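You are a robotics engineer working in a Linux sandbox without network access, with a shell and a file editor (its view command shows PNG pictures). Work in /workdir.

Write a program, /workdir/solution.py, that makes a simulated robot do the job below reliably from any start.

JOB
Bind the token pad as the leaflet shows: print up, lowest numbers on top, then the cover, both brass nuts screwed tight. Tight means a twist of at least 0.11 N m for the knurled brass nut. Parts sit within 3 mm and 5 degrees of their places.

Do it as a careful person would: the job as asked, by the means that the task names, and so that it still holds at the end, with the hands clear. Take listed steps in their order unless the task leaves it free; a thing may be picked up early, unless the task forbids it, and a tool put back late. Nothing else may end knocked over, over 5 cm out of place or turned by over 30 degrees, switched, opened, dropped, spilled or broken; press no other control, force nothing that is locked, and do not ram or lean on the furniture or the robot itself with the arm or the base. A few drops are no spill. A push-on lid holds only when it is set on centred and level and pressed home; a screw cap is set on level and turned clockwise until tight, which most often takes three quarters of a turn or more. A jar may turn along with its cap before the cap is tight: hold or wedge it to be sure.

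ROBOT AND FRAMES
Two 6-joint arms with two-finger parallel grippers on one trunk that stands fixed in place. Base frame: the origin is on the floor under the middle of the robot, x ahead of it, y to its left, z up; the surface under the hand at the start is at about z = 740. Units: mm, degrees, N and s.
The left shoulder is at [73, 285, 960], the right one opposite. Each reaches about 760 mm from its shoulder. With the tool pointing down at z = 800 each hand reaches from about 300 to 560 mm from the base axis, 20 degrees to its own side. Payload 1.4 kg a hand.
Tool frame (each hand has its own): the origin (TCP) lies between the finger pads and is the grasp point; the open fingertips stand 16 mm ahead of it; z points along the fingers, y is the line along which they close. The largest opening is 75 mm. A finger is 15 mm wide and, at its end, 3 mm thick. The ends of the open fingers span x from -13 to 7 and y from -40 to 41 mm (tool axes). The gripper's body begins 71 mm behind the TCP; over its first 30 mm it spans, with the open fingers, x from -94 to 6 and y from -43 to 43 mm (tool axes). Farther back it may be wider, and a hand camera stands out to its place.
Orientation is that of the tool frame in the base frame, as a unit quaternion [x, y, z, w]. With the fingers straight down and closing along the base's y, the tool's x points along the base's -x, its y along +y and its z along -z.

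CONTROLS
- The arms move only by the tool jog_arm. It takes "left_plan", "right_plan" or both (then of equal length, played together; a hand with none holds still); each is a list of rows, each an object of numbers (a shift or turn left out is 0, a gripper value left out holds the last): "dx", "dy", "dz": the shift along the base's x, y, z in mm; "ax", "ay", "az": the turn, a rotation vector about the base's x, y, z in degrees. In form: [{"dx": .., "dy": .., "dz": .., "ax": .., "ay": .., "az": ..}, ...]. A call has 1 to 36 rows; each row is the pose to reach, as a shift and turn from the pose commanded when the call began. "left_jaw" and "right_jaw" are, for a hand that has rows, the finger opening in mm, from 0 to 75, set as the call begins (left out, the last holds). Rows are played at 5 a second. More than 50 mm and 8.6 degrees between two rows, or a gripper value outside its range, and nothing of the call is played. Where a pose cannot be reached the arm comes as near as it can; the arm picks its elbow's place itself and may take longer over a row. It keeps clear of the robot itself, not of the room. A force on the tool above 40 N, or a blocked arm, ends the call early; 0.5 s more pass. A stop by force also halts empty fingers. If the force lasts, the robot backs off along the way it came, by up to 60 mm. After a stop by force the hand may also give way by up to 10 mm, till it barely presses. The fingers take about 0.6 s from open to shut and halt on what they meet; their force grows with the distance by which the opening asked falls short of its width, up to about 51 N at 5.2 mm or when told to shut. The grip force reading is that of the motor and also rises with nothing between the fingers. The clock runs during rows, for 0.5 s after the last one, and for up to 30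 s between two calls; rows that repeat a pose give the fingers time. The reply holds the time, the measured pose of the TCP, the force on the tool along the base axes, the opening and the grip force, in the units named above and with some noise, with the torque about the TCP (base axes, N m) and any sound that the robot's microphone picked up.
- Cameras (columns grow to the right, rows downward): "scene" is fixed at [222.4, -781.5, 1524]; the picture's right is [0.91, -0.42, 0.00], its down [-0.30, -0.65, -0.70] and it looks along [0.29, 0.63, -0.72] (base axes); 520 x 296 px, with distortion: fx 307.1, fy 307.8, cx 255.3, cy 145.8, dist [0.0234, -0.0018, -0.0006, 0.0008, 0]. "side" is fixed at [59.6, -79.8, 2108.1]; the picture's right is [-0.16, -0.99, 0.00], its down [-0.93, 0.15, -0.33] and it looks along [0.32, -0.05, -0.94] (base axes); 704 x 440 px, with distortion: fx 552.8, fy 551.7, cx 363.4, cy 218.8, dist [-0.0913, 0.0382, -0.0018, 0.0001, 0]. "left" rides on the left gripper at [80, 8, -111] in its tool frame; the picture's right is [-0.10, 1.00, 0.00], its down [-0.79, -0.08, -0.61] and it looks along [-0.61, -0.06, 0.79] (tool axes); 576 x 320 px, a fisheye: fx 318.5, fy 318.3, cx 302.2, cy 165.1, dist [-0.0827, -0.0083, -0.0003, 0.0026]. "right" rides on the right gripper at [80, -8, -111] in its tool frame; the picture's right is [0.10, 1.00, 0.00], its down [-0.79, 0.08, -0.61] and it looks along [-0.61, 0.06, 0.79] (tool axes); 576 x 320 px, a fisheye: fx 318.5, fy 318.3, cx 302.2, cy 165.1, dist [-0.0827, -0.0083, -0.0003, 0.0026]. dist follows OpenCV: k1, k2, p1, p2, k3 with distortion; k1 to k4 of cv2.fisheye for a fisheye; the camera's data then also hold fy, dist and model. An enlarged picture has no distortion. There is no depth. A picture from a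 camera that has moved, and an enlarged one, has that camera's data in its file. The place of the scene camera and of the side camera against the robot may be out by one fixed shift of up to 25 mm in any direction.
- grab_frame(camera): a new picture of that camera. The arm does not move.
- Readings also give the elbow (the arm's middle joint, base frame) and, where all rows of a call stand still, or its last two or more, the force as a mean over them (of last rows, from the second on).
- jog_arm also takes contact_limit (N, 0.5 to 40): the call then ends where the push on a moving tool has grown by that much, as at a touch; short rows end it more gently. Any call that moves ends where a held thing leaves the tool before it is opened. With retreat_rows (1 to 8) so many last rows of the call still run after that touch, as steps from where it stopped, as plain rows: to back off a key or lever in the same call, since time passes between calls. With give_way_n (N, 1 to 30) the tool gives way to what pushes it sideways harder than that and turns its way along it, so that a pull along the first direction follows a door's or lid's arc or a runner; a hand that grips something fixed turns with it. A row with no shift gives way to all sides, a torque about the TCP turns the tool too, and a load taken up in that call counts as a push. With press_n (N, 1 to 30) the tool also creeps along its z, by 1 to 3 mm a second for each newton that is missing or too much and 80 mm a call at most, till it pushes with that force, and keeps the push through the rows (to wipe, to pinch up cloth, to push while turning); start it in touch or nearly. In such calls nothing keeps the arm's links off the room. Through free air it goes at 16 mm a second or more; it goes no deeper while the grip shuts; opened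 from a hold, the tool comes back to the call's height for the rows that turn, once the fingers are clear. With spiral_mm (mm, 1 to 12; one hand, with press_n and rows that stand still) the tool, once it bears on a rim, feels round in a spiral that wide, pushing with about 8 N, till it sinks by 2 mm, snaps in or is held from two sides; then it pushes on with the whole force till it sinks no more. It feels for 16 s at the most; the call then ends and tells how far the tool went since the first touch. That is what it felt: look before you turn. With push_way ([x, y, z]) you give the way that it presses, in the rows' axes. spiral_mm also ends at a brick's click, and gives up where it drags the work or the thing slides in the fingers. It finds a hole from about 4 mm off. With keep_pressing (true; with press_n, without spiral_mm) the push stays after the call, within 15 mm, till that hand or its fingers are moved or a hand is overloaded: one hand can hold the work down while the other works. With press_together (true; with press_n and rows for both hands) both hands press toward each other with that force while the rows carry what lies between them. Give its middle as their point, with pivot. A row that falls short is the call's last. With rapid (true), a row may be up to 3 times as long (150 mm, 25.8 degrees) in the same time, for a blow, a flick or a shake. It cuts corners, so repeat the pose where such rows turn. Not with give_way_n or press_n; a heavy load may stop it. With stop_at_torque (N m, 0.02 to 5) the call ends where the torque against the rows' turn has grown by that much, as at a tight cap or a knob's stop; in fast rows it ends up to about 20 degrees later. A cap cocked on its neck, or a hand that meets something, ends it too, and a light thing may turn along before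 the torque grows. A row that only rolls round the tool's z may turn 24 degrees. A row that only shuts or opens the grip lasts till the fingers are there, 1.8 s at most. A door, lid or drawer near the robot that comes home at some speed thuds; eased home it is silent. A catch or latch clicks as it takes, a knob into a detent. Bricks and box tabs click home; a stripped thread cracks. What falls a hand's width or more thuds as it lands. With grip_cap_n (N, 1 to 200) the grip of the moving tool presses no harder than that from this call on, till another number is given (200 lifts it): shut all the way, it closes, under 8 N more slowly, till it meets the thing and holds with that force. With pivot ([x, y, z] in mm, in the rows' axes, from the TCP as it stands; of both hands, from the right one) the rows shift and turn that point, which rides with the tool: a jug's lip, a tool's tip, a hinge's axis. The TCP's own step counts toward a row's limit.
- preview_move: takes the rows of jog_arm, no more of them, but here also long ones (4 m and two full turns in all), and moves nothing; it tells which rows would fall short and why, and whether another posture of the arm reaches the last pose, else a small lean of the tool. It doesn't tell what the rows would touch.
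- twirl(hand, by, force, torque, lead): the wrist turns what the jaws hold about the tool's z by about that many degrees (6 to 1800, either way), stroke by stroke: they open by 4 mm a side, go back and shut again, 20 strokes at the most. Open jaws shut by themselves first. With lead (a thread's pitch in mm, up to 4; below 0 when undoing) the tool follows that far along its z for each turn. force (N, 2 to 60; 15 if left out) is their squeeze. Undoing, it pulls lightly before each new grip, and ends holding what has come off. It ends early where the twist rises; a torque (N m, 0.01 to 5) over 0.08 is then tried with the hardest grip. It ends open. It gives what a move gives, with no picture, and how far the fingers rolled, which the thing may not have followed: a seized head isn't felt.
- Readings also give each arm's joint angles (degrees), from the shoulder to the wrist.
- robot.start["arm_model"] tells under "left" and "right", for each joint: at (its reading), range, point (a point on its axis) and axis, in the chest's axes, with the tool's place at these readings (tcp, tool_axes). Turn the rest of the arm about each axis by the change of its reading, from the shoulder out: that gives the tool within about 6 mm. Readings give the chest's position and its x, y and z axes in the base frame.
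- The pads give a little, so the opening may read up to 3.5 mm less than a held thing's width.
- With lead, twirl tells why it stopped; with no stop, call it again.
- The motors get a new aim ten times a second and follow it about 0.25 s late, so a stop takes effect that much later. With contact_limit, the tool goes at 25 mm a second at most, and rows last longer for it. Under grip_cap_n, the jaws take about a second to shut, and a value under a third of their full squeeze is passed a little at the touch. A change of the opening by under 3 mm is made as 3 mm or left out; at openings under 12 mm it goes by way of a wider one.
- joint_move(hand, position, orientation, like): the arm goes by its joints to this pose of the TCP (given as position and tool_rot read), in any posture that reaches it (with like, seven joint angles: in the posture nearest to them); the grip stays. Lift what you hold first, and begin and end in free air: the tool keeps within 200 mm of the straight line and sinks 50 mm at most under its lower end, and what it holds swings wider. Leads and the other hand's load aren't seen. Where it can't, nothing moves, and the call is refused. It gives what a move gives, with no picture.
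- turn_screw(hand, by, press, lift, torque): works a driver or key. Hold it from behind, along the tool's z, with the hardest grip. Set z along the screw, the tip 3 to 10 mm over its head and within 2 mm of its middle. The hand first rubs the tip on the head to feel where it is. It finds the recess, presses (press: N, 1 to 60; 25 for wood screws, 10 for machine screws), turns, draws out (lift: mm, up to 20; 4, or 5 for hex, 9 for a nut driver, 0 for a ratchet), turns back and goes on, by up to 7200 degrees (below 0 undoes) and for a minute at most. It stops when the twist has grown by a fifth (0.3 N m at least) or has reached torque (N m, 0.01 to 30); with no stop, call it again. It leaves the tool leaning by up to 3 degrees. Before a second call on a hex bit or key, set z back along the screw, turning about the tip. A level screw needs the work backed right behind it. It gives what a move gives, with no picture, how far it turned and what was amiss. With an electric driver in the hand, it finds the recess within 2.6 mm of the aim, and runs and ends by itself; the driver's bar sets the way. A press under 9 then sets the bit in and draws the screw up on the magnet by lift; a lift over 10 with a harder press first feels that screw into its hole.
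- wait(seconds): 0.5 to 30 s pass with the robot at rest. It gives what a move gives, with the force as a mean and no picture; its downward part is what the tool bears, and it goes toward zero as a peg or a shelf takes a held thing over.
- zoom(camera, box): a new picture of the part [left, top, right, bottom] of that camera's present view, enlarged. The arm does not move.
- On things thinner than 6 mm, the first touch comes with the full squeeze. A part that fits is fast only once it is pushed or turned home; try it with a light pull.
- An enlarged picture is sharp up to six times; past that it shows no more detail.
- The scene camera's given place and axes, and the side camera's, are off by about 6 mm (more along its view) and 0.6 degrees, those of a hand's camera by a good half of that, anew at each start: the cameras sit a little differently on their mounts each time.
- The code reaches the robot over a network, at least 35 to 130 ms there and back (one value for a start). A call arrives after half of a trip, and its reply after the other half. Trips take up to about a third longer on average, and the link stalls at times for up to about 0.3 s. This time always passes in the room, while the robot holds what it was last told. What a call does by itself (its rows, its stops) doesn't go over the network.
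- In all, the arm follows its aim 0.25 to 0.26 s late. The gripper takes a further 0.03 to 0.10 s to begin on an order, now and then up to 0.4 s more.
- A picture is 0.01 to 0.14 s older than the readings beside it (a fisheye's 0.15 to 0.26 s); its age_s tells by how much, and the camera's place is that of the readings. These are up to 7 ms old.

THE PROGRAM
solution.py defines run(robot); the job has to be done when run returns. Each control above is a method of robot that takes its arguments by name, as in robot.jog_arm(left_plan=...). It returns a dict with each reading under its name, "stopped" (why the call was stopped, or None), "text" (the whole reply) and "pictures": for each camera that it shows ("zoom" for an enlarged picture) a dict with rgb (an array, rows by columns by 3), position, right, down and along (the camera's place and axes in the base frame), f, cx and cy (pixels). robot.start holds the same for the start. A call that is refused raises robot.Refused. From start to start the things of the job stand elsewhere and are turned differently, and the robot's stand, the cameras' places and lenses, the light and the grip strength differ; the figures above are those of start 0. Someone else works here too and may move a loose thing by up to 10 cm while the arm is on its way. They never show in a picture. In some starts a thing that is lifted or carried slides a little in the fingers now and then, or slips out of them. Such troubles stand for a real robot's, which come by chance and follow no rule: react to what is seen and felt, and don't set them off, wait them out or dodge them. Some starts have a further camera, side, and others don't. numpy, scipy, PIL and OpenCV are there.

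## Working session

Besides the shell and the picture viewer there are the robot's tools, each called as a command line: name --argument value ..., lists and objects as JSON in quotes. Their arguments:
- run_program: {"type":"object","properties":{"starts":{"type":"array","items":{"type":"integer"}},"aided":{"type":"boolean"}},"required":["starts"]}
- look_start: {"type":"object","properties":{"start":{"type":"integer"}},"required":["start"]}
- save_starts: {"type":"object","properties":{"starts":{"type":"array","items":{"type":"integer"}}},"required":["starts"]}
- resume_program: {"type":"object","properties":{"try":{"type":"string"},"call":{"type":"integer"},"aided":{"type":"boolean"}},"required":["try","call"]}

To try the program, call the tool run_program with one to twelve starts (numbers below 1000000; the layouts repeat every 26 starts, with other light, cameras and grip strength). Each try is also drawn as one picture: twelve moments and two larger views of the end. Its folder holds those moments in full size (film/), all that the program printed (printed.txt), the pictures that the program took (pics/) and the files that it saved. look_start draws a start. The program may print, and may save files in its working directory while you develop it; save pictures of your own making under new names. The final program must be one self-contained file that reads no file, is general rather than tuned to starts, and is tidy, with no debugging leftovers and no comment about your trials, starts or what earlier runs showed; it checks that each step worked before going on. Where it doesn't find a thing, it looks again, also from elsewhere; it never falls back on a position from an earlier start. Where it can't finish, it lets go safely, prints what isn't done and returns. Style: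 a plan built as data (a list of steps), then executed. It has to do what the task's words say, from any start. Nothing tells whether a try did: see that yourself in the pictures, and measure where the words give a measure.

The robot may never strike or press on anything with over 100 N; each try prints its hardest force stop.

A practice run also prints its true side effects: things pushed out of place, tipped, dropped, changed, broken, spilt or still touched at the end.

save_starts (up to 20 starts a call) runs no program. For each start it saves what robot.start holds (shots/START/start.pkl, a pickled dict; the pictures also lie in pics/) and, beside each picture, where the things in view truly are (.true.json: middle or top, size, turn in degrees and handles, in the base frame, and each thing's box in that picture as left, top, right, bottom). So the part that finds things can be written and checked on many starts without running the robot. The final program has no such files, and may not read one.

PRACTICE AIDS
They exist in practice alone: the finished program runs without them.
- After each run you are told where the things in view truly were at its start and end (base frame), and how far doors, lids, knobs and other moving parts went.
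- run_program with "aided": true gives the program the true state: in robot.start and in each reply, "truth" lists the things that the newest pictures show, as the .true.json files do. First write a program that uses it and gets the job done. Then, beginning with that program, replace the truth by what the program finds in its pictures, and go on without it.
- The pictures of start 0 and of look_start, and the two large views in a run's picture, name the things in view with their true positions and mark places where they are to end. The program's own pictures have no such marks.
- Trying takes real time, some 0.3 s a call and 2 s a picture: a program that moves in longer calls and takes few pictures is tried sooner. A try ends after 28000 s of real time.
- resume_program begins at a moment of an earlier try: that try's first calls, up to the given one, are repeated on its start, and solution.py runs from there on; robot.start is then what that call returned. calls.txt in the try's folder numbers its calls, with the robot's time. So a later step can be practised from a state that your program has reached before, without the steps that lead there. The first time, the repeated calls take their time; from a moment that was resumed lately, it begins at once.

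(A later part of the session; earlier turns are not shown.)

```bash
cd /workdir && cat src/a_geom.py src/b_cam.py src/c_vision.py
```

```text
import collections
import copy
import itertools

import cv2
import numpy as np
from scipy.spatial import ConvexHull, cKDTree
from scipy.spatial.transform import Rotation

UP = np.array([0.0, 0.0, 1.0])
HANDS = ("left", "right")


# ---------------------------------------------------------------- geometry

def turn(axis, degrees):
    """Rotation matrix about an axis."""
    axis = np.asarray(axis, float)
    return Rotation.from_rotvec(axis / np.linalg.norm(axis) * np.radians(degrees)).as_matrix()


def rotvec(rot):
    return np.degrees(Rotation.from_matrix(rot).as_rotvec())


def from_rotvec(degrees):
    return Rotation.from_rotvec(np.radians(degrees)).as_matrix()


def pose(position=(0, 0, 0), rot=None):
    out = np.eye(4)
    out[:3, 3] = position
    if rot is not None:
        out[:3, :3] = rot
    return out


def flat_pose(x, y, z, yaw):
    return pose((x, y, z), turn(UP, yaw))


def inverse(frame):
    return pose(-frame[:3, :3].T @ frame[:3, 3], frame[:3, :3].T)


def apply(frame, points):
    """Points moved by a pose, or by each of a stack of poses."""
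    origin = frame[:3, 3] if frame.ndim == 2 else frame[..., None, :3, 3]
    return np.asarray(points, float) @ frame[..., :3, :3].swapaxes(-1, -2) + origin


def shifted(frame, shift):
    out = frame.copy()
    out[..., :3, 3] += shift
    return out


def yaw_of(frame):
    return np.degrees(np.arctan2(frame[1, 0], frame[0, 0]))


def tilt_of(frame):
    return np.degrees(np.arccos(np.clip(frame[2, 2], -1, 1)))


def wrap(degrees):
    return (degrees + 180) % 360 - 180


def unit(vector):
    return vector / (np.linalg.norm(vector, axis=-1, keepdims=True) + 1e-12)


def heading(degrees):
    return np.array([np.cos(np.radians(degrees)), np.sin(np.radians(degrees)), 0.0])


def between(start, end, share):
    """The pose that share of the way from one pose to another."""
    rot = from_rotvec(share * rotvec(end[:3, :3] @ start[:3, :3].T)) @ start[:3, :3]
    return pose(start[:3, 3] + share * (end[:3, 3] - start[:3, 3]), rot)


def difference(frame, other):
    """Shift and turn from the other pose to this one."""
    return np.concatenate([frame[:3, 3] - other[:3, 3], rotvec(frame[:3, :3] @ other[:3, :3].T)])


def distance(frame, other):
    return np.linalg.norm(frame[..., :3, 3] - other[..., :3, 3], axis=-1)


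def pointing(position, yaw, pitch=0.0):
    """A tool pose with level jaws, the fingers leaning from straight down toward the heading yaw."""
    rot = np.column_stack([-heading(yaw), heading(yaw + 90), -UP])
    return pose(position, rot @ turn((0, 1, 0), -pitch))


def levelled(frame, height):
    return flat_pose(*frame[:2, 3], height, yaw_of(frame))


def ring(count):
    angles = np.arange(count) * 2 * np.pi / count
    return np.column_stack([np.cos(angles), np.sin(angles), np.zeros(count)])


def outside(hulls, points):
    """About how far each point lies outside the nearest of some convex bodies."""
    planes = [ConvexHull(hull).equations for hull in hulls]
    return np.min([(points @ faces[:, :3].T + faces[:, 3]).max(-1) for faces in planes], 0)


# -------------------------------------------------------------- kinematics

class Kinematics:
    """Closed-form model of one arm. A posture is (azimuth, upper arm's pitch, forearm's pitch,
    wrist's pitch, side swing, roll) in degrees, with the pitches counted from straight up."""

    def __init__(self, model, chest):
        points, axes = np.array(model["point"]) + chest, np.array(model["axis"])
        wrist = points[5] + axes[5] * ((points[6] - points[5]) @ axes[5])
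        self.base = np.array([*points[0, :2], points[1, 2]])
        self.shoulder = np.linalg.norm(points[1] - self.base)
        self.upper = np.linalg.norm(points[3] - points[1])
        self.fore = np.linalg.norm(points[4] - points[3])
        self.link = np.linalg.norm(wrist - points[4])
        self.wrist = np.array(model["tool_axes"]) @ (wrist - chest - model["tcp"])

    def joints(self, posture):
        """Shoulder, elbow, forearm's end and wrist."""
        out = heading(posture[0])
        points = [self.base + self.shoulder * out]
        for length, pitch in zip((self.upper, self.fore, self.link), np.radians(posture[1:4])):
            points.append(points[-1] + length * (np.sin(pitch) * out + np.cos(pitch) * UP))
        return np.array(points)

    def forward(self, posture):
        rot = Rotation.from_euler("ZYX", [posture[0], posture[3], posture[4]], degrees=True).as_matrix()
        rot = rot @ turn(UP, posture[5])
        return pose(self.joints(posture)[-1] - rot @ self.wrist, rot)

    def solve(self, frames):
        """Postures for a stack of tool poses; out of reach, the elbow comes out bent backward."""
        rot = frames[..., :3, :3]
        wrist = frames[..., :3, 3] + rot @ self.wrist - self.base
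        azimuth = np.arctan2(wrist[..., 1], wrist[..., 0])
        c, s = np.cos(azimuth)[..., None], np.sin(azimuth)[..., None]
        outward, sideways = c * rot[..., 0, :] + s * rot[..., 1, :], c * rot[..., 1, :] - s * rot[..., 0, :]
        pitch = np.arctan2(outward[..., 2], rot[..., 2, 2]) % (2 * np.pi)
        swing = -np.arcsin(np.clip(sideways[..., 2], -1, 1))
        roll = np.arctan2(sideways[..., 0], sideways[..., 1])
        r = np.hypot(wrist[..., 0], wrist[..., 1]) - self.shoulder - self.link * np.sin(pitch)
        h = wrist[..., 2] - self.link * np.cos(pitch)
        cosine = (r * r + h * h - self.upper ** 2 - self.fore ** 2) / (2 * self.upper * self.fore)
        bend = np.arccos(np.clip(cosine, -1, 1))
        upper = np.arctan2(r, h) - np.arctan2(self.fore * np.sin(bend), self.upper + self.fore * np.cos(bend))
        bend = bend - 3.5 * np.maximum(cosine - 1, 0)
        return np.degrees(np.stack([azimuth, upper, upper + bend, pitch, swing, roll], -1))

    def elbow_need(self, posture, motion):
        """By how many degrees the elbow has to bend to stand in for a small motion of the whole arm."""
        azimuth, upper, fore = np.radians(np.moveaxis(posture, -1, 0)[:3])
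        x, y, z = apply(motion, self.base) - self.base
        stretch = sum(length * ((x * np.cos(azimuth) + y * np.sin(azimuth)) * np.sin(pitch) + z * np.cos(pitch))
                      for length, pitch in ((self.upper, upper), (self.fore, fore)))
        return np.degrees(abs(stretch) / (self.upper * self.fore * np.sin(np.maximum(fore - upper, 0.01))))

    @staticmethod
    def margin(posture):
        """How many degrees a posture keeps from its limits."""
        azimuth, upper, fore, pitch, swing, roll = np.moveaxis(posture, -1, 0)
        return np.min([(fore - upper - 12) / 2, 135 - fore + upper, 100 - abs(azimuth), upper + 35,
                       84 - abs(pitch - fore - 13.75), 70 - abs(swing), 112 - abs(roll)], axis=0)


# ----------------------------------------------------------------- cameras

class View:
    """One picture with its camera."""

    def __init__(self, picture):
        self.rgb = np.asarray(picture["rgb"], np.float32)[..., :3]
        axes = np.column_stack([picture["right"], picture["down"], picture["along"]])
        self.pose = pose(picture["position"], Rotation.from_matrix(axes).as_matrix())
        self.focal = np.array([picture["f"], picture.get("fy", picture["f"])], float)
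        self.centre = np.array([picture["cx"], picture["cy"]], float)
        self.model, self.dist = picture.get("model"), picture.get("dist")

    def project(self, points):
        """Pixels of base-frame points; far outside the picture for those that it can't show."""
        local = (np.asarray(points, float) - self.pose[:3, 3]) @ self.pose[:3, :3]
        flat = local[..., :2] / np.maximum(local[..., 2:], 1e-3)
        r2 = (flat ** 2).sum(-1, keepdims=True)
        if self.model == "fisheye":
            angle = np.arctan(np.sqrt(r2))
            bent = angle * (1 + sum(k * angle ** (2 * i + 2) for i, k in enumerate(self.dist)))
            flat = np.where(r2 < 4, flat * bent / np.sqrt(r2 + 1e-12), 99)
        elif self.model == "radial":
            k1, k2, p1, p2, k3 = self.dist
            x, y = flat[..., :1], flat[..., 1:]
            bent = flat * (1 + k1 * r2 + k2 * r2 ** 2 + k3 * r2 ** 3) + np.concatenate(
                [2 * p1 * x * y + p2 * (r2 + 2 * x * x), p1 * (r2 + 2 * y * y) + 2 * p2 * x * y], -1)
            flat = np.where(r2 < 2, bent, 99)
        return np.clip(flat * self.focal + self.centre, -2e4, 2e4)

    def ray(self, pixel):
        """The direction in which a pixel of an enlarged picture looks."""
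        return unit(self.pose[:3, :3] @ np.append((pixel - self.centre) / self.focal, 1))

    def shows(self, pixels, border=0):
        height, width = self.rgb.shape[:2]
        return ((pixels >= border) & (pixels <= [width - 1 - border, height - 1 - border])).all(-1)


def sample(image, pixels):
    """Bilinear values of an image at a 2-D array of pixels."""
    return cv2.remap(image, pixels.astype(np.float32), None, cv2.INTER_LINEAR, borderMode=cv2.BORDER_REPLICATE)


# ------------------------------------------------------------------- parts

TABLE = 740.0
LENGTH, WIDTH = 150.0, 54.0
HOLES = np.array([[-52.0, 17.0, 0.0], [52.0, 17.0, 0.0]])
HOLE_RADIUS, POST_RADIUS, POST_TOP = 3.67, 3.0, 55.0
NUT_RADIUS, NUT_HEIGHT, NUT_BORE = 11.0, 11.0, 3.2
NUT_PROFILE = ((10.2, 0), (10.85, 0.7), (10.85, 10.3), (10.2, 11))
POST_PROFILE = ((1.9, 0), (3.15, 2), (3.15, 7))
HALF_TURN = flat_pose(0, 0, 0, 180)
THICKNESS = {"board": 3.7, "blue": 10.0, "green": 10.0, "yellow": 10.0, "pink": 10.0, "cover": 3.0}

# hue (middle, half width), least saturation and least value, against the table's grey
COLOURS = {"board": (29, 9, 0.27, 0.30), "blue": (213, 16, 0.20, 0.45), "green": (126, 24, 0.14, 0.45),
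           "yellow": (48, 9, 0.35, 0.45), "pink": (334, 16, 0.20, 0.45), "cover": (2, 11, 0.38, 0.30),
           "brass": (42, 12, 0.42, 0.12)}


def slab_corners(border=0.0, heights=(0.0,)):
    return np.array(list(itertools.product((-LENGTH / 2 - border, LENGTH / 2 + border),
                                           (-WIDTH / 2 - border, WIDTH / 2 + border), heights)))


def nut_points(border=0.0):
    return np.vstack([(NUT_RADIUS + border) * ring(24) - drop * UP for drop in (0, NUT_HEIGHT)])


def height_of(name):
    return NUT_HEIGHT if name == "nut" else THICKNESS[name]


def body_of(name):
    """The corner points of a part, in its own frame."""
    return nut_points() if name == "nut" else slab_corners(0, (0, -THICKNESS[name]))


def foot_of(name, frame):
    """The height of a part's lowest point."""
    return apply(frame, body_of(name))[:, 2].min()


def gripper_hulls(width):
    """Corner points, in the tool frame, of both fingers and of the gripper's body."""
    hulls = []
    for side in (-1, 1):
        inner = side * width / 2
        hulls.append([(x, inner + side * y, z) for x, y, z in (
            (8, 0, 17), (-10, 0, 17), (8, 5, 17), (-10, 5, 17), (8, 14, -20), (-45, 0, -20),
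            (8, 0, -71), (-96, 0, -62), (8, 34, -62), (-96, 34, -62))])
    hulls.append([(x, y, z) for x in (-96, 8) for y in (-60, 60) for z in (-64, -100)])
    return [np.array(hull, float) for hull in hulls]


def silhouette(view, points):
    """The mask of a convex body with these corner points."""
    mask = np.zeros(view.rgb.shape[:2], np.uint8)
    pixels = view.project(points)
    pixels = pixels[(abs(pixels) < 1.5e4).all(1)]
    if len(pixels):
        cv2.fillConvexPoly(mask, cv2.convexHull(pixels.round().astype(np.int32)), 1)
    return mask > 0


def read_colours(view, cast, hulls):
    """Gives the view its colours against the table's grey, and a mask of what these bodies leave free."""
    view.free = np.ones(view.rgb.shape[:2], np.uint8)
    for hull in hulls:
        dense = hull[:, None] + (hull - hull[:, None]) * np.linspace(0, 1, 5)[:, None, None, None]
        view.free[silhouette(view, dense.reshape(-1, 3))] = 0
    view.smooth = cv2.GaussianBlur(view.rgb, (0, 0), 0.7)
    pixels = view.project(table_grid((470, -60), (260, 480), 4.0, TABLE))
    seen = view.shows(pixels) & (sample(view.free, pixels) > 0)
    colours = sample(view.smooth, pixels)[seen] if seen.sum() > 200 else view.smooth[::4, ::4].reshape(-1, 3)
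    if cast is None:
        light = colours[colours.mean(1) >= np.percentile(colours.mean(1), 40)]
        cast = np.median(light / light.mean(1, keepdims=True), 0)
    colours = colours / cast
    grey = colours[np.ptp(colours, axis=1) < 0.16 * colours.max(1)]
    level = np.percentile((grey if len(grey) > 50 else colours).mean(1), 65)
    view.cast = cast
    view.hsv = cv2.cvtColor((view.smooth / (cast * max(level, 20))).astype(np.float32), cv2.COLOR_RGB2HSV)
    return view


def table_grid(middle, half, step, height):
    """Points of a level grid; rows go along x and columns along y."""
    xs, ys = (m + np.arange(-int(h / step), int(h / step) + 1) * step for m, h in zip(middle, half))
    return np.stack(np.meshgrid(xs, ys, [height], indexing="ij"), -1)[:, :, 0]


def coloured(hsv, name):
    hue, spread, saturation, value = COLOURS[name]
    return (abs(wrap(hsv[..., 0] - hue)) < spread) & (hsv[..., 1] > saturation) & (hsv[..., 2] > value)


def filled(mask):
    """The mask with its print, labels and holes filled in."""
    out = cv2.morphologyEx(mask.astype(np.uint8), cv2.MORPH_OPEN, np.ones((2, 2), np.uint8), anchor=(0, 0))
    out = (cv2.dilate(out, np.ones((5, 5), np.uint8)) > 0) & mask
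    out = cv2.morphologyEx(out.astype(np.uint8), cv2.MORPH_CLOSE, np.ones((3, 3), np.uint8))
    cv2.drawContours(out, cv2.findContours(out, cv2.RETR_EXTERNAL, cv2.CHAIN_APPROX_SIMPLE)[0], -1, 1, -1)
    return out.astype(np.float32)


def slab_mask(view, name):
    return filled(coloured(view.hsv, name))


def slab_outline(thickness, eye, silhouette):
    """Points on a slab's edges with their outward directions and the number of their edge."""
    points, outward, edge = [], [], []
    for number, (out, reach, half) in enumerate((((1, 0, 0), LENGTH, WIDTH), ((-1, 0, 0), LENGTH, WIDTH),
                                                 ((0, 1, 0), WIDTH, LENGTH), ((0, -1, 0), WIDTH, LENGTH))):
        out = np.array(out, float)
        along = np.linspace(2.5 - half / 2, half / 2 - 2.5, 24 if half == WIDTH else 44)
        drop = thickness if silhouette and eye @ out > reach / 2 else 0.0
        points.append(out * reach / 2 + along[:, None] * np.cross(UP, out) - drop * UP)
        outward.append(np.tile(out, (len(along), 1)))
        edge.append(np.full(len(along), number))
    return np.vstack(points), np.vstack(outward), np.concatenate(edge)


def hole_outline():
    return (np.vstack([hole + HOLE_RADIUS * ring(16) for hole in HOLES]), np.tile(-ring(16), (2, 1)),
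            np.repeat([4, 5], 16))


def image_normals(view, frame, points, outward, along=None):
    """Where edge points show, and the picture's directions across their edges."""
    along = np.cross(UP, outward) if along is None else along
    pixels = view.project(apply(frame, points))
    tangent = unit(view.project(apply(frame, points + 0.2 * along)) - pixels)
< truncated lines 353-354 >
...pixels) * normals).sum(1))
    return pixels, normals * sign[:, None]


def in_the_open(view, pixels, normals):
    probes = pixels[:, None] + normals[:, None] * np.array([-4, 0, 4])[:, None]
    return (view.shows(probes) & (sample(view.free, probes) > 0)).all(1)


def mask_edges(view, mask, pixels, normals, reach, least=0.6):
    """How far along the normals the mask ends."""
    steps = np.arange(-reach - 4, reach + 5)
    profile = sample(mask, pixels[:, None] + normals[:, None] * steps[:, None])
    total = np.cumsum(profile, 1)
    drop = (2 * total[:, 4:-4] - total[:, :-8] - total[:, 8:]) / 4
    best = (drop - 0.25 * abs(steps[4:-4]) / reach).argmax(1)
    offsets = steps[4:-4][best] + 0.5
    found = drop[np.arange(len(best)), best] > least
    return offsets, found & in_the_open(view, pixels + normals * offsets[:, None], normals)


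def colour_edges(view, pixels, normals, reach=3.5):
    """How far along the normals the colour has half left that of the inside."""
    steps = np.arange(-reach - 1, reach + 0.1, 0.5)
    profile = sample(view.smooth, pixels[:, None] + normals[:, None] * steps[:, None])
    change = np.linalg.norm(profile - profile[:, :3].mean(1, keepdims=True), axis=2)
    half = change.max(1) / 2
    after = np.maximum((change > half[:, None]).argmax(1), 1)
    rows = np.arange(len(after))
    low, high = change[rows, after - 1], change[rows, after]
    offsets = steps[after - 1] + 0.5 * (half - low) / np.maximum(high - low, 1e-3)
    return offsets, (half > 6) & (abs(offsets) < reach - 1) & in_the_open(view, pixels, normals)


def adjust(view, frame, points, normals, targets, prior, leeway, tolerance):
    """Moves a frame till its edge points show on their targets; leeway is the prior's spread."""
    for _ in range(4):
        world = apply(frame, points)
        pixels = view.project(world)
        errors = ((pixels - targets) * normals).sum(1)
        slopes = np.stack([((view.project(world + 0.01 * axis) - pixels) * normals).sum(1) / 0.01
                           for axis in np.eye(3)], 1)
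        jacobian = np.hstack([slopes, np.radians(np.cross(world - frame[:3, 3], slopes))])
        weights = 1 / (1 + (errors / tolerance) ** 2) ** 2 / (2 * tolerance) ** 2
        away = difference(frame, prior)
        information = jacobian.T @ (jacobian * weights[:, None]) + np.diag(1 / leeway ** 2)
        step = -np.linalg.solve(information, jacobian.T @ (weights * errors) + away / leeway ** 2)
        frame = pose(frame[:3, 3] + step[:3], from_rotvec(step[3:]) @ frame[:3, :3])
    return frame, errors, np.linalg.inv(information)


class Fit:
    """A slab's frame (the middle of its top, y toward the holes) and how well the picture bears it out."""

    def __init__(self, frame, support, covariance):
        self.frame, self.support, self.covariance = frame, support, covariance
        spread = np.sqrt(np.diag(covariance))
        self.good = bool(support[:4].sum() > 1.5 and spread[:3].max() < 2.0 and spread[3:].max() < 1.5)


def fit_slab(view, name, guess, leeway=(40, 40, 15, 6, 6, 20), reach=24, holes=True):
    leeway, frame = np.array(leeway, float), guess
    mask = slab_mask(view, name)
    for span in [r for r in (48, 24, 24, 12, 8, 4) if r <= reach]:
        eye = apply(inverse(frame), view.pose[:3, 3])
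        points, outward, _ = slab_outline(THICKNESS[name], eye, True)
        pixels, normals = image_normals(view, frame, points, outward)
        offsets, found = mask_edges(view, mask, pixels, normals, span)
        targets = pixels + normals * offsets[:, None]
        frame = adjust(view, frame, points[found], normals[found], targets[found], guess, leeway,
                       max(span / 2, 1.5))[0]
    for tolerance in (2.0, 1.0, 0.6):
        outline = slab_outline(THICKNESS[name], frame[:3, 3], False)
        if holes and name != "board":
            outline = [np.concatenate(pair) for pair in zip(outline, hole_outline())]
        points, outward, edge = outline
        pixels, normals = image_normals(view, frame, points, outward)
        offsets, found = colour_edges(view, pixels, normals)
        found &= sample(mask, (pixels - 4 * normals)[None])[0] > 0.5
        targets = pixels + normals * offsets[:, None]
        frame, errors, covariance = adjust(view, frame, points[found], normals[found], targets[found], guess,
                                           leeway, tolerance)
    support = np.bincount(edge[found][abs(errors) < 0.8], minlength=6) / np.maximum(np.bincount(edge, minlength=6), 1)
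    return Fit(frame, support, covariance)


def search_slab(view, name, height, middle=(480, -50), half=(370, 640), step=4.0):
    """The level places that explain a slab's colour, best first, each with the share of the slab that shows."""
    grid = table_grid(middle, half, step, height)
    pixels = view.project(grid)
    seen = view.shows(pixels) & (sample(view.free, pixels) > 0)
    hsv = sample(view.hsv, pixels.round())
    own = (sample(slab_mask(view, name), pixels) > 0.5) & seen
    if own.sum() * step ** 2 < 1500:
        return []
    bare = seen & ~own & (hsv[..., 2] > 0.6) & (hsv[..., 2] < 1.35)
    paper = seen & ~own & (hsv[..., 2] > 1.35) & (hsv[..., 1] < 0.22)
    inside, around = own.astype(np.float32) - bare, 0.7 * (own | paper).astype(np.float32)
    span = np.arange(-int(95 / step), int(95 / step) + 1) * step
    yaws, scores = np.arange(0, 180, 5), []
    for yaw in yaws:
        along, across = (abs(span[:, None] * d[0] + span * d[1]) for d in (heading(yaw), heading(yaw + 90)))
        beyond = np.maximum(along - LENGTH / 2, across - WIDTH / 2)
        body = np.clip(0.5 - beyond / step, 0, 1).astype(np.float32)
        band = ((beyond > 5) & (beyond < 16)).astype(np.float32)
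        scores.append((cv2.filter2D(inside, -1, body, borderType=cv2.BORDER_CONSTANT)
                       - cv2.filter2D(around, -1, band, borderType=cv2.BORDER_CONSTANT)) / body.sum())
    best, score, places = np.argmax(scores, 0), np.max(scores, 0), []
    while len(places) < 3 and score.max() > 0.3:
        peak = np.unravel_index(score.argmax(), score.shape)
        places.append((flat_pose(*grid[peak], yaws[best[peak]]), float(score[peak])))
        score[np.linalg.norm(grid - grid[peak], axis=2) < 90] = 0
    return places


def search_blob(view, name, height, middle):
    """The level place of the largest patch of a slab's colour near there, whatever its shape; or None."""
    grid = table_grid(middle, (130, 130), 2.0, height)
    pixels = view.project(grid)
    own = (sample(slab_mask(view, name) * view.free, pixels) > 0.5) & view.shows(pixels)
    if own.sum() < 300:
        return None
    labels = cv2.connectedComponents(own.astype(np.uint8))[1]
    points = grid[labels == np.bincount(labels[own]).argmax()]
    along = np.linalg.eigh(np.cov(points.T))[1][:, -1]
    return flat_pose(*points.mean(0), np.degrees(np.arctan2(along[1], along[0])))


def print_share(view, frame):
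    """How much of a slab's upper face is printed on."""
    pixels = view.project(apply(frame, table_grid((0, 0), (LENGTH / 2 - 5, WIDTH / 2 - 4), 0.5, 0)))
    face = sample(view.smooth, pixels).mean(2).astype(np.uint8)
    ground = cv2.medianBlur(face, 25).astype(float)
    seen = view.shows(pixels) & (sample(view.free, pixels) > 0)
    return ((abs(face - ground) > 0.2 * ground) & seen).sum() / max(seen.sum(), 1)


def search_nuts(view):
    """The frames (middle of the top) of brass blobs that have a nut's shape and stand on the table."""
    mask = filled(coloured(view.hsv, "brass") & (view.free > 0)).astype(np.uint8)
    count, labels, stats, centres = cv2.connectedComponentsWithStats(mask)
    nuts = []
    for label in range(1, count):
        ray = view.ray(centres[label])
        if stats[label, cv2.CC_STAT_AREA] < 30 or ray[2] > -0.15:
            continue
        middle = view.pose[:3, 3] + ray * (TABLE + NUT_HEIGHT / 2 - view.pose[2, 3]) / ray[2]
        frame = pose(middle + NUT_HEIGHT / 2 * UP)
        blob, body = labels == label, silhouette(view, apply(frame, nut_points()))
        wide, near = (silhouette(view, apply(frame, nut_points(border))) for border in (9, 3))
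        around = view.hsv[wide & ~near]
        if (blob & body).sum() > 0.55 * (blob | body).sum() and 200 < middle[0] < 790 and abs(middle[1]) < 680:
            if np.mean((around[:, 1] < 0.3) & (around[:, 2] < 1.45)) > 0.55:
                nuts.append(frame)
    return nuts


def brassiness(view):
    hue, saturation = view.hsv[..., 0], view.hsv[..., 1]
    return np.clip((saturation - 0.48) / 0.28, 0, 1) * np.clip((24 - abs(hue - 40)) / 8, 0, 1)


def revolved(profile):
    """Points of a round body, from the radii and depths of its rings."""
    return np.vstack([radius * ring(48) - depth * UP for radius, depth in profile])


def round_outline(view, frame, profile, shafted):
    """The body's outermost points for all directions of the picture, but for those toward its shaft."""
    points, normals = revolved(profile), ring(48)[:, :2]
    if shafted:
        top, below = view.project(apply(frame, [[0, 0, 0], [0, 0, -10]]))
        normals = normals[normals @ unit(below - top) < 0.1]
    pixels = view.project(apply(frame, points))
    outermost = (pixels @ normals.T).argmax(0)
    return points[outermost], pixels[outermost], normals


def fit_round(view, guess, profile, leeway, shafted=False):
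    """The frame (middle of the top) of a brass post's head or of a nut, or None where it doesn't show."""
    brass, leeway = brassiness(view), np.array(leeway, float)
    middle, beside = view.project([guess[:3, 3], guess[:3, 3] + view.pose[:3, 0]])
    scale = np.linalg.norm(beside - middle)
    centred = copy.copy(view)
    centred.centre = view.centre - middle + np.array(brass.shape[::-1]) // 2
    body = silhouette(centred, apply(guess, revolved(profile)))
    band = silhouette(centred, apply(guess, revolved([(r + 2.5, d + 2 * e) for r, d in profile for e in (-1, 1)])))
    if shafted:
        band &= ~silhouette(centred, apply(guess, revolved([(POST_RADIUS + 0.7, 3), (POST_RADIUS + 0.7, 50)])))
    band &= ~body
    pattern = (body / max(body.sum(), 1) - band / max(band.sum(), 1)).astype(np.float32)
    score = cv2.filter2D(brass, -1, pattern, borderType=cv2.BORDER_CONSTANT)
    if score.max() < 0.35:
        return None
    peak = np.array(np.unravel_index(score.argmax(), score.shape)[::-1])
    ray = view.ray(peak)
    frame = pose(view.pose[:3, 3] + ray * (guess[2, 3] - view.pose[2, 3]) / ray[2], guess[:3, :3])
    for reach in (2.0, 1.0, 0.6, 0.4):
        points, pixels, normals = round_outline(view, frame, profile, shafted)
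        offsets, found = mask_edges(view, brass, pixels, normals, int(reach * scale) + 2, 0.25)
        if not shafted and reach < 1:
            rim = NUT_BORE * ring(24)
            at, inward = image_normals(view, frame, rim, -ring(24))
            shift, seen = colour_edges(view, at, inward, 0.8 * scale)
            points, pixels, normals = np.vstack([points, rim]), np.vstack([pixels, at]), np.vstack([normals, inward])
            offsets, found = np.append(offsets, shift), np.append(found, seen)
        targets = pixels + normals * offsets[:, None]
        frame, errors, _ = adjust(view, frame, points[found], normals[found], targets[found], guess, leeway,
                                  0.3 * reach * scale)
    debug_round(view, frame, targets[found], score.max(), found.mean(), errors / scale)
    tolerance, share = (0.3, 0.5) if shafted else (0.45, 0.33)
    return frame if (abs(errors) < tolerance * scale).sum() > share * len(points) else None


def fit_nut(view, guess, normal=UP):
    """The frame of a nut near the guess, or None. Its size tells its distance but roughly, so it is moved
    along the line of sight toward the plane with that normal in which the guess lies."""
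    frame = fit_round(view, guess, NUT_PROFILE, (30, 30, 10, 0.05, 0.05, 0.05))
    if frame is None or abs(frame[2, 3] - guess[2, 3]) > 14:
        return None
    sight = frame[:3, 3] - view.pose[:3, 3]
    slope, gap = unit(sight) @ normal, (guess - frame)[:3, 3] @ normal
    return shifted(frame, unit(sight) * gap * slope / (slope ** 2 + 35 ** 2 / (sight @ sight)))


def search_pad(view, pad):
    """The rough frames of the nuts on the pad, loose or on its posts."""
    grid = apply(pad, table_grid((0, 0), (LENGTH / 2 + 14, WIDTH / 2 + 14), 1.0, NUT_HEIGHT + 2))
    radii = np.hypot(*np.mgrid[-10:11, -10:11])
    face = ((radii > 4) & (radii < 10)).astype(np.float32)
    score = cv2.filter2D(sample(brassiness(view), view.project(grid)), -1, face / face.sum())
    nuts = []
    while score.max() > 0.6:
        peak = grid[np.unravel_index(score.argmax(), score.shape)]
        nuts.append(pose(peak))
        score[np.linalg.norm(grid - peak, axis=2) < 21] = 0
    return nuts


def facing(view, name, frame):
    """The frame or its half turn, whichever has the holes or posts on its +y side, and how clear that is."""
    scores = []
    for side in (frame, frame @ HALF_TURN):
        if name == "board":
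            points = HOLES[:, None] + np.linspace(6, POST_TOP - 5, 16)[:, None] * UP
            pixels = view.project(apply(side, points))
            hsv = sample(view.hsv, pixels.round())
            marks = coloured(hsv, "brass") & (hsv[..., 1] > 0.58)
        else:
            pixels = view.project(apply(side, HOLES[:, None] + np.vstack([ring(6) * 1.0, ring(12) * 2.3])))
            paper = np.median(sample(view.smooth, view.project(apply(side, HOLES[:, None] + ring(24) * 6.5))), 1)
            change = np.linalg.norm(sample(view.smooth, pixels) - paper[:, None], axis=2)
            marks = change > 0.22 * np.linalg.norm(paper, axis=1)[:, None]
        seen = view.shows(pixels) & (sample(view.free, pixels) > 0)
        scores.append((marks & seen).sum() / seen.sum() if seen.sum() > 8 else 0.5)
    return (frame if scores[0] >= scores[1] else frame @ HALF_TURN), abs(scores[0] - scores[1])


def fingertip(view, tip):
    """The pixel of the fingertip that is expected at this frame's origin, or None where it isn't clear."""
    middle, ahead, beside = view.project(apply(tip, [[0, 0, 0], [0, 0, 1], [0, 1, 0]]))
    across = beside - middle
    onward = across[::-1] * [1, -1]
    onward *= np.sign(onward @ (ahead - middle))
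    a, b = np.meshgrid(np.arange(-18, 18, 0.1), np.arange(-22, 14, 0.1))
    pixels = middle + a[..., None] * across + b[..., None] * onward
    value = sample(view.smooth, pixels).max(2)
    dark = (value < (np.percentile(value[:60], 15) + np.percentile(value, 65)) / 2).astype(np.uint8)
    labels = cv2.connectedComponents(cv2.morphologyEx(dark, cv2.MORPH_OPEN, np.ones((5, 5), np.uint8)))[1]
    if not labels[0].any():
        return None
    finger = labels == np.bincount(labels[0][labels[0] > 0]).argmax()
    cap = finger & (b > b[finger].max() - 2.0)
    return pixels[cap].mean(0) if 450 < cap.sum() < 850 else None
```

```bash
cd /workdir && cat src/d_robot.py
```

```text
# ------------------------------------------------------------- calibration

class Trouble(Exception):
    """A step didn't go as planned."""


class Calibration:
    """Kalman filter over the errors of both arms' readings and the places of the slabs that they see."""

    # joint offsets, the sag of four joints, shift and tilt of the arm's foot, turn of the camera
    USUAL = [0.0, 0.4, 0.2, 0.0, 0.0, 0.0] + [0.35, 0.3, 0.6, -0.6] + [0, 0, 1] + [0.0, -0.9] + [0.0, 0.0, 0.0]
    SPREAD = [0.6, 0.7, 0.7, 3.0, 1.8, 3.0] + [0.4, 0.6, 0.4, 0.5] + [2, 2, 2] + [0.5, 0.4] + [0.3, 0.4, 0.3]
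    NOISE = np.array([1.0, 1.0, 0.6, 0.2, 0.2, 0.25])

    def __init__(self):
        size = len(self.SPREAD)
        self.slots = {hand: size * i + np.arange(size) for i, hand in enumerate(HANDS)}
        self.slots.update({name: 2 * size + 3 * i + np.arange(3) for i, name in enumerate(THICKNESS)})
        self.covariance = np.diag(np.square(self.SPREAD * 2 + [0.0] * 3 * len(THICKNESS)))
        self.state = np.array(self.USUAL * 2 + [0.0] * 3 * len(THICKNESS))
        self.placed = set()

    def observe(self, arm, view, name, fit, level):
        """Takes in a slab seen lying level with its top at that height; one that has moved starts anew."""
        in_tool = inverse(arm.truly(view.posture)) @ fit.frame
        noise = 4 * fit.covariance + np.diag(self.NOISE ** 2)
        own, place = self.slots[arm.hand], self.slots[name]
        used = np.concatenate([own, place])

        def misfit(values):
            seen = arm.truly(view.posture, values[:-3]) @ in_tool
            return difference(seen, flat_pose(*values[-3:-1], level, values[-1]))

        for anew in ([False, True] if name in self.placed else [True]):
            state, covariance = self.state.copy(), self.covariance.copy()
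            if anew:
                state[place] = *fit.frame[:2, 3], yaw_of(fit.frame)
                covariance[place] = covariance[:, place] = 0
                covariance[place, place] = 300.0 ** 2
            estimate, slopes = state, np.zeros((6, len(state)))
            for _ in range(3):
                error = misfit(estimate[used])
                slopes[:, used] = np.transpose([misfit(estimate[used] + step) - error
                                                for step in 0.01 * np.eye(len(used))]) / 0.01
                error = error + slopes @ (state - estimate)
                weight = np.linalg.inv(slopes @ covariance @ slopes.T + noise)
                gain = covariance @ slopes.T @ weight
                estimate = state - gain @ error
            debug('cal', arm.hand, name, anew, error, round(error @ weight @ error, 1))
            if error @ weight @ error < 22:
                self.state, self.covariance = estimate, covariance - gain @ slopes @ covariance
                self.covariance = (self.covariance + self.covariance.T) / 2
                self.placed.add(name)
                return


# -------------------------------------------------------------------- arms

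OPEN = 75.0
SAFE = TABLE + POST_TOP + 17
STAND_EDGE = np.array([178.0, 858.0])       # x and z of the robot's stand, which the hands keep clear of
BULGES, BULGE_RADII = np.array([(-50.0, 0, -76), (80, 0, -115)]), np.array([55.0, 10.0])    # gripper body, camera
ZEROED_AT = np.array([370.0, 0.0, 900.0])   # from the floor under an arm's foot: where its position reads true
ELBOW_SHARE = 8.5       # the most of that zeroing that falls on the elbow: a stretched arm gets only a part
FINGERTIP = np.array([5.5, 1.65, 14.2])
CAMERA_HULL = np.array([(x, y, z) for x, z in ((98, -108), (68, -92), (0, -150), (90, -140)) for y in (-28, 28)], float)


def approach(start, end, count):
    """Rows that wait at one pose, go evenly to the other and wait there."""
    return [between(start, end, i / count) for i in range(count + 1)] + [end]


class Link:
    """The robot and its latest readings."""

    def __init__(self, robot):
        self.robot, self.readings, self.still = robot, robot.start, False

    def call(self, control, **arguments):
        try:
            reply = getattr(self.robot, control)(**arguments)
        except self.robot.Refused as refusal:
            raise Trouble(f"{control} was refused: {refusal}") from None
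        if "left_position" in reply:
            self.readings, self.still = reply, False
        return reply


class Arm:
    """One arm with its camera. Poses are true ones, as far as the calibration knows them."""

    def __init__(self, link, hand, calibration):
        start = link.robot.start
        self.link, self.hand, self.calibration = link, hand, calibration
        self.side = 1 if hand == "left" else -1
        self.kinematics = Kinematics(start["arm_model"][hand], np.array(start["chest position"]))
        self.zeroed = self.kinematics.solve(pointing(self.kinematics.base * [1, 1, 0] + ZEROED_AT, 0))
        self.lens = View(start["pictures"][hand])
        self.lens.pose = inverse(self.read_pose()) @ self.lens.pose
        self.mount_shift, self.cast, self.pushed = np.zeros(3), None, 0.0
        self.carry(None)

    def carry(self, name, held=None):
        """Notes what the hand holds, and its frame in the tool's."""
        self.part, self.held = name, held
        self.floor = TABLE + 34 if name == "board" else SAFE
        self.load = np.zeros((0, 3)) if name is None else apply(held, body_of(name))

    def has_hold(self):
        lean = np.arcsin(abs(self.held[1, 2]))
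        expected = 2 * NUT_RADIUS if self.part == "nut" else WIDTH * np.cos(lean) + THICKNESS[self.part] * np.sin(lean)
        return -5 < self.reading("width") - expected < 9 and self.reading("grip_force") > 4

    def reading(self, name):
        return np.array(self.link.readings[f"{self.hand}_{name}"], float)

    def read_pose(self):
        return pose(self.reading("position"), Rotation.from_quat(self.reading("tool_rot")).as_matrix())

    def posture(self):
        return self.kinematics.solve(self.read_pose())

    def errors(self):
        return self.calibration.state[self.calibration.slots[self.hand]]

    @staticmethod
    def bends(posture, errors):
        bends = errors[:6] + np.sin(np.radians(posture)) * np.pad(errors[6:10], 1)
        bends[..., 1:4] = np.cumsum(bends[..., 1:4], -1)
        return bends

    def bent(self, posture, errors):
        return self.kinematics.forward(posture + self.bends(posture, errors)) @ pose(rot=from_rotvec(errors[15:]))

    def foot(self, errors):
        """The tilt and shift of the whole arm that make up for its joints' errors at one place."""
        tilt = pose(self.kinematics.base, from_rotvec([*errors[13:15], 0])) @ pose(-self.kinematics.base)
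        miss = self.kinematics.forward(self.zeroed) - tilt @ self.bent(self.zeroed, errors)
        return shifted(tilt, errors[10:13] + miss[:3, 3])

    def granted(self, posture, motion):
        """As much of a motion of the foot as the arm gets in this posture."""
        share = ELBOW_SHARE / np.maximum(self.kinematics.elbow_need(posture, motion), ELBOW_SHARE)
        return np.eye(4) + share[..., None, None] * (motion - np.eye(4))

    def truly(self, posture, errors=None):
        """Where the tool is while the motors read this posture."""
        errors = self.errors() if errors is None else errors
        return self.granted(posture, self.foot(errors)) @ self.bent(posture, errors)

    def posture_for(self, frames, rounds=6):
        """What the motors read while the tool is at these poses."""
        errors = self.errors()
        frames = frames @ pose(rot=from_rotvec(-errors[15:]))
        part = whole = inverse(self.foot(errors))
        for _ in range(rounds):
            true = self.kinematics.solve(part @ frames)
            posture = true - self.bends(true - self.bends(true, errors), errors)
            part, before = self.granted(posture, whole), part
            if np.allclose(part, before, atol=0.05):
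                break
        return posture

    def as_read(self, frame):
        """The pose that the readings give while the tool is at this one."""
        posture = self.posture_for(frame)
        return shifted(self.kinematics.forward(posture), frame[:3, 3] - self.truly(posture)[:3, 3])

    def margin(self, frames):
        """How well the arm keeps from its limits at these poses, and the hand from the robot's stand.
        Where the arm gets only a part of its zeroing, it counts as near a limit."""
        beyond, posture = np.maximum(apply(frames, BULGES)[..., ::2] - STAND_EDGE, 0), self.posture_for(frames, 3)
        room = (np.linalg.norm(beyond, axis=-1) - BULGE_RADII).min(-1)
        spare = ELBOW_SHARE - self.kinematics.elbow_need(posture, self.foot(self.errors()))
        return np.min([self.kinematics.margin(posture), room / 2, np.maximum(14 + 4 * spare, 6)], 0)

    def tool(self):
        return self.truly(self.posture())

    def eye(self):
        return apply(self.tool(), self.lens.pose[:3, 3] + self.mount_shift)

    def azimuth(self, point):
        offset = np.asarray(point)[:2] - self.kinematics.base[:2]
        return np.degrees(np.arctan2(offset[1], offset[0]))

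    def radial(self, azimuth, radius, height, pitch):
        """A tool pose in the arm's own plane; azimuths count toward the other arm."""
        yaw = -self.side * azimuth
        return pointing((self.kinematics.base + radius * heading(yaw)) * [1, 1, 0] + height * UP, yaw, pitch)

    def raised(self, frames, extra=0.0):
        """The poses, lifted till the hand and its load are above all that stands on the table."""
        points = np.vstack([*gripper_hulls(OPEN), CAMERA_HULL, self.load])
        lowest = apply(frames, points)[..., 2].min(-1)
        return shifted(frames, np.maximum(self.floor + extra - lowest, 0)[..., None] * UP)

    # ---- motion

    def play(self, frames, jaw=None, **options):
        """Goes through the poses, a row each; what the tool trails its command by is made up for."""
        path = [self.tool()]
        for frame in frames:
            last, step = path[-1], difference(frame, path[-1])
            count = int(max(np.linalg.norm(step[:3]) / 46, np.linalg.norm(step[3:]) / 8)) + 1
            path += [between(last, frame, (i + 1) / count) for i in range(count)]
        if jaw is not None:
            options[f"{self.hand}_jaw"] = float(jaw)
        for first in range(1, len(path), 36):
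            start = self.as_read(self.tool())
            rows = [dict(zip(("dx", "dy", "dz", "ax", "ay", "az"), difference(self.as_read(frame), start).round(3).tolist()))
                    for frame in path[first:first + 36]]
            reply = self.link.call("jog_arm", **{f"{self.hand}_plan": rows}, **options)
            if "out of reach" in reply["text"]:
                debug('SHORT', [l for l in reply["text"].splitlines() if "out of reach" in l])
            if self.part and not self.has_hold():
                raise Trouble(f"the {self.part} slipped from the {self.hand} hand")
            if reply["stopped"]:
                debug('STOPPED', reply["stopped"])
                self.pushed = 0.0
                return reply["stopped"]
        return None

    def straight(self, target, step=15.0, **options):
        start = self.tool()
        change = difference(target, start)
        count = int(min(np.ceil(max(np.linalg.norm(change[:3]) / step, np.linalg.norm(change[3:]) / 5, 1)), 34))
        return self.play([between(start, target, (i + 1) / count) for i in range(count)] + [target], **options)

    def reach(self, target, step, tolerance):
        """Goes straight to a pose, and adds what the joints' friction has swallowed."""
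        for _ in range(3):
            self.straight(target, step)
            if distance(self.tool(), target) < tolerance:
                return

    def push(self, depth):
        """Keeps the command that far below the tool, which then bears down with about 0.9 N a millimetre."""
        if abs(depth - self.pushed) > 1:
            shift, self.pushed = (self.pushed - depth) * UP, depth
            self.straight(shifted(self.tool(), shift), 4)

    def jaws(self, opening, **options):
        """Sets the fingers and waits for them; gives the opening that they reached."""
        if self.play([self.tool()] * 6, opening, **options):
            self.play([self.tool()] * 6, opening, **options)
        return float(self.reading("width"))

    def open(self):
        self.carry(None)
        if self.reading("width") < OPEN - 4:
            self.jaws(OPEN)

    def backed_off(self, target, lift):
        """A pose from which every joint comes to the target from its usual side, taking up its play."""
        return self.truly(self.posture_for(shifted(target, lift * UP)) + [2.0, 0, 0, 0, 1.8, 1.8])

    def rise(self):
        target = self.raised(self.tool(), 4)
        if target[2, 3] > self.tool()[2, 3] + 8:
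            if self.margin(target) < -3:
                target = shifted(target, -15 * heading(self.azimuth(target[:3, 3])))
            self.straight(target)

    def travel(self, target):
        """Goes by the joints to a pose, above all that stands on the table."""
        if self.margin(target) < -2:
            raise Trouble(f"the {self.hand} hand can't reach that far")
        near = self.backed_off(target, 18 if self.margin(shifted(target, 18 * UP)) > 2 else 0)
        for _ in range(4):
            self.rise()
            start, end = self.posture(), self.posture_for(near)
            path = np.array([self.truly(start + share * (end - start)) for share in np.linspace(0, 1, 161)])
            path = self.raised(path, -4)
            rows = np.cumsum([0] + [max(np.linalg.norm(step[:3]) / 40, np.linalg.norm(step[3:]) / 7)
                                    for step in map(difference, path[1:], path)])
            shares = np.linspace(0, 1, int(1.3 * rows[-1]) + 3)[1:]
            eased = shares - 0.3 * np.sin(2 * np.pi * shares) / (2 * np.pi)
            frames = [*path[np.searchsorted(rows, eased * rows[-1]).clip(0, 160)], *approach(near, target, 4)]
            stopped = self.play(frames)
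            miss = difference(self.tool(), target)
            if not stopped and np.linalg.norm(miss[:3]) < 12 and np.linalg.norm(miss[3:]) < 3 and miss[2] > -5:
                return
            debug('travel miss', miss)
        raise Trouble(f"the {self.hand} hand doesn't get to where it should")

    def settle(self, target, points, tolerance, tries=10):
        """Comes down to a pose again and again, till these points of the tool frame are near enough.
        The joints stick and slip, so each time they start well back and arrive from the same side."""
        swing = True
        for attempt in range(tries):
            tool = self.tool()
            aim = target if swing else shifted(tool, 0.7 * (apply(target, points) - apply(tool, points)).mean(0))
            above, aside = shifted(aim, 26 * UP), self.backed_off(aim, 26)
            frames = [between(tool, above, 0.4), between(tool, above, 0.8), above]
            if swing:
                frames += [aside, *approach(aside, shifted(aim, 8 * UP), 3), above]
            self.play(frames + approach(above, aim, 7))
            miss = apply(self.tool(), points) - apply(target, points)
            debug('settle', swing, miss.ravel())
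            allowed = tolerance * (1 + attempt / tries)
            if np.linalg.norm(miss[:, :2], axis=1).max() < allowed and abs(miss[:, 2].mean()) < 1.0 + allowed:
                return
            overshot = -miss.mean(0) @ heading(self.posture()[0] + 90)
            turned = difference(self.tool(), target)[3:]
            swing = overshot > 0.7 * allowed or abs(turned[2]) > 0.7 * allowed or np.linalg.norm(turned) > 0.9

    # ---- the camera

    def hold_still(self):
        for _ in range(4):
            if self.link.still:
                return
            before = self.read_pose()
            self.link.call("wait", seconds=0.5)
            self.link.still = distance(before, self.read_pose()) < 0.6

    def look(self, points=None, at_load=False):
        """An enlarged picture of these points, or else a wide one."""
        self.hold_still()
        tool, middle, half = self.tool(), np.zeros(2), 0.95
        if points is not None:
            local = apply(inverse(tool @ shifted(self.lens.pose, self.mount_shift)), points)
            flat = np.clip(local[:, :2] / np.maximum(local[:, 2:], 20), -1.3, 1.3)
            middle = (flat.min(0) + flat.max(0)) / 2
            middle[1] = np.clip(middle[1], -0.52, 0.5)
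            half = np.clip(abs(flat - middle).max() + 0.03, 0.1, half)
        ends = self.lens.project(apply(self.lens.pose, [[*(middle + [side * half, 0]), 1] for side in (-1, 1)]))
        height, width = self.lens.rgb.shape[:2]
        left = int(np.clip(ends[0, 0], 0, width - 50))
        right = int(np.clip(ends[1, 0], left + 48, width - 1))
        row = int(np.clip(ends[:, 1].mean(), 11, height - 12))
        view = View(self.link.call("zoom", camera=self.hand, box=[left, row - 10, right, row + 10])["pictures"]["zoom"])
        view.posture, view.in_tool = self.posture(), inverse(self.read_pose()) @ view.pose
        hulls = gripper_hulls(float(self.reading("width"))) + ([self.load] if len(self.load) and not at_load else [])
        self.cast = read_colours(self.place(view), self.cast, [apply(tool, hull) for hull in hulls]).cast
        debug_view(self, view, hulls)
        return view

    def place(self, view):
        """Gives a view its pose by the present calibration."""
        view.pose = self.truly(view.posture) @ shifted(view.in_tool, self.mount_shift)
        return view

    def sight_fingertips(self):
        """How far the camera sits from its given place, by where the open fingertips show; None if unclear."""
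        tips = np.array([(FINGERTIP + [0, self.reading("width") / 2, 0]) * [1, side, 1] for side in (-1, 1)])
        tool = self.tool()
        view = self.look(apply(tool, tips * [1, 1.7, 1]))
        pixels = [fingertip(view, tool @ pose(tip)) for tip in tips]
        if any(pixel is None for pixel in pixels):
            return None
        rays = np.array([view.ray(pixel) for pixel in pixels]) @ tool[:3, :3]
        across = np.eye(3) - rays[:, :, None] * rays[:, None]
        eye, misfit = np.linalg.lstsq(np.vstack(across), (across @ tips[:, :, None]).ravel(), rcond=None)[:2]
        debug('tips', self.hand, eye - view.in_tool[:3, 3], misfit)
        return eye - view.in_tool[:3, 3] if misfit[0] < 0.6 else None

    def calibrate_camera(self):
        shifts = []
        for azimuth, radius in itertools.product((25, 40, 10, 32), (330, 380, 290)):
            self.travel(self.radial(azimuth, radius, 900, 0))
            shift = self.sight_fingertips()
            if shift is None:
                continue
            agreeing = [other for other in shifts if np.linalg.norm(other - shift) < 0.8]
            shifts.append(shift)
            self.mount_shift = np.mean(agreeing + [shift], 0) if agreeing else np.median(shifts, 0)
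            if agreeing:
                return
        if not shifts:
            raise Trouble(f"the {self.hand} camera doesn't make out its fingertips")
```

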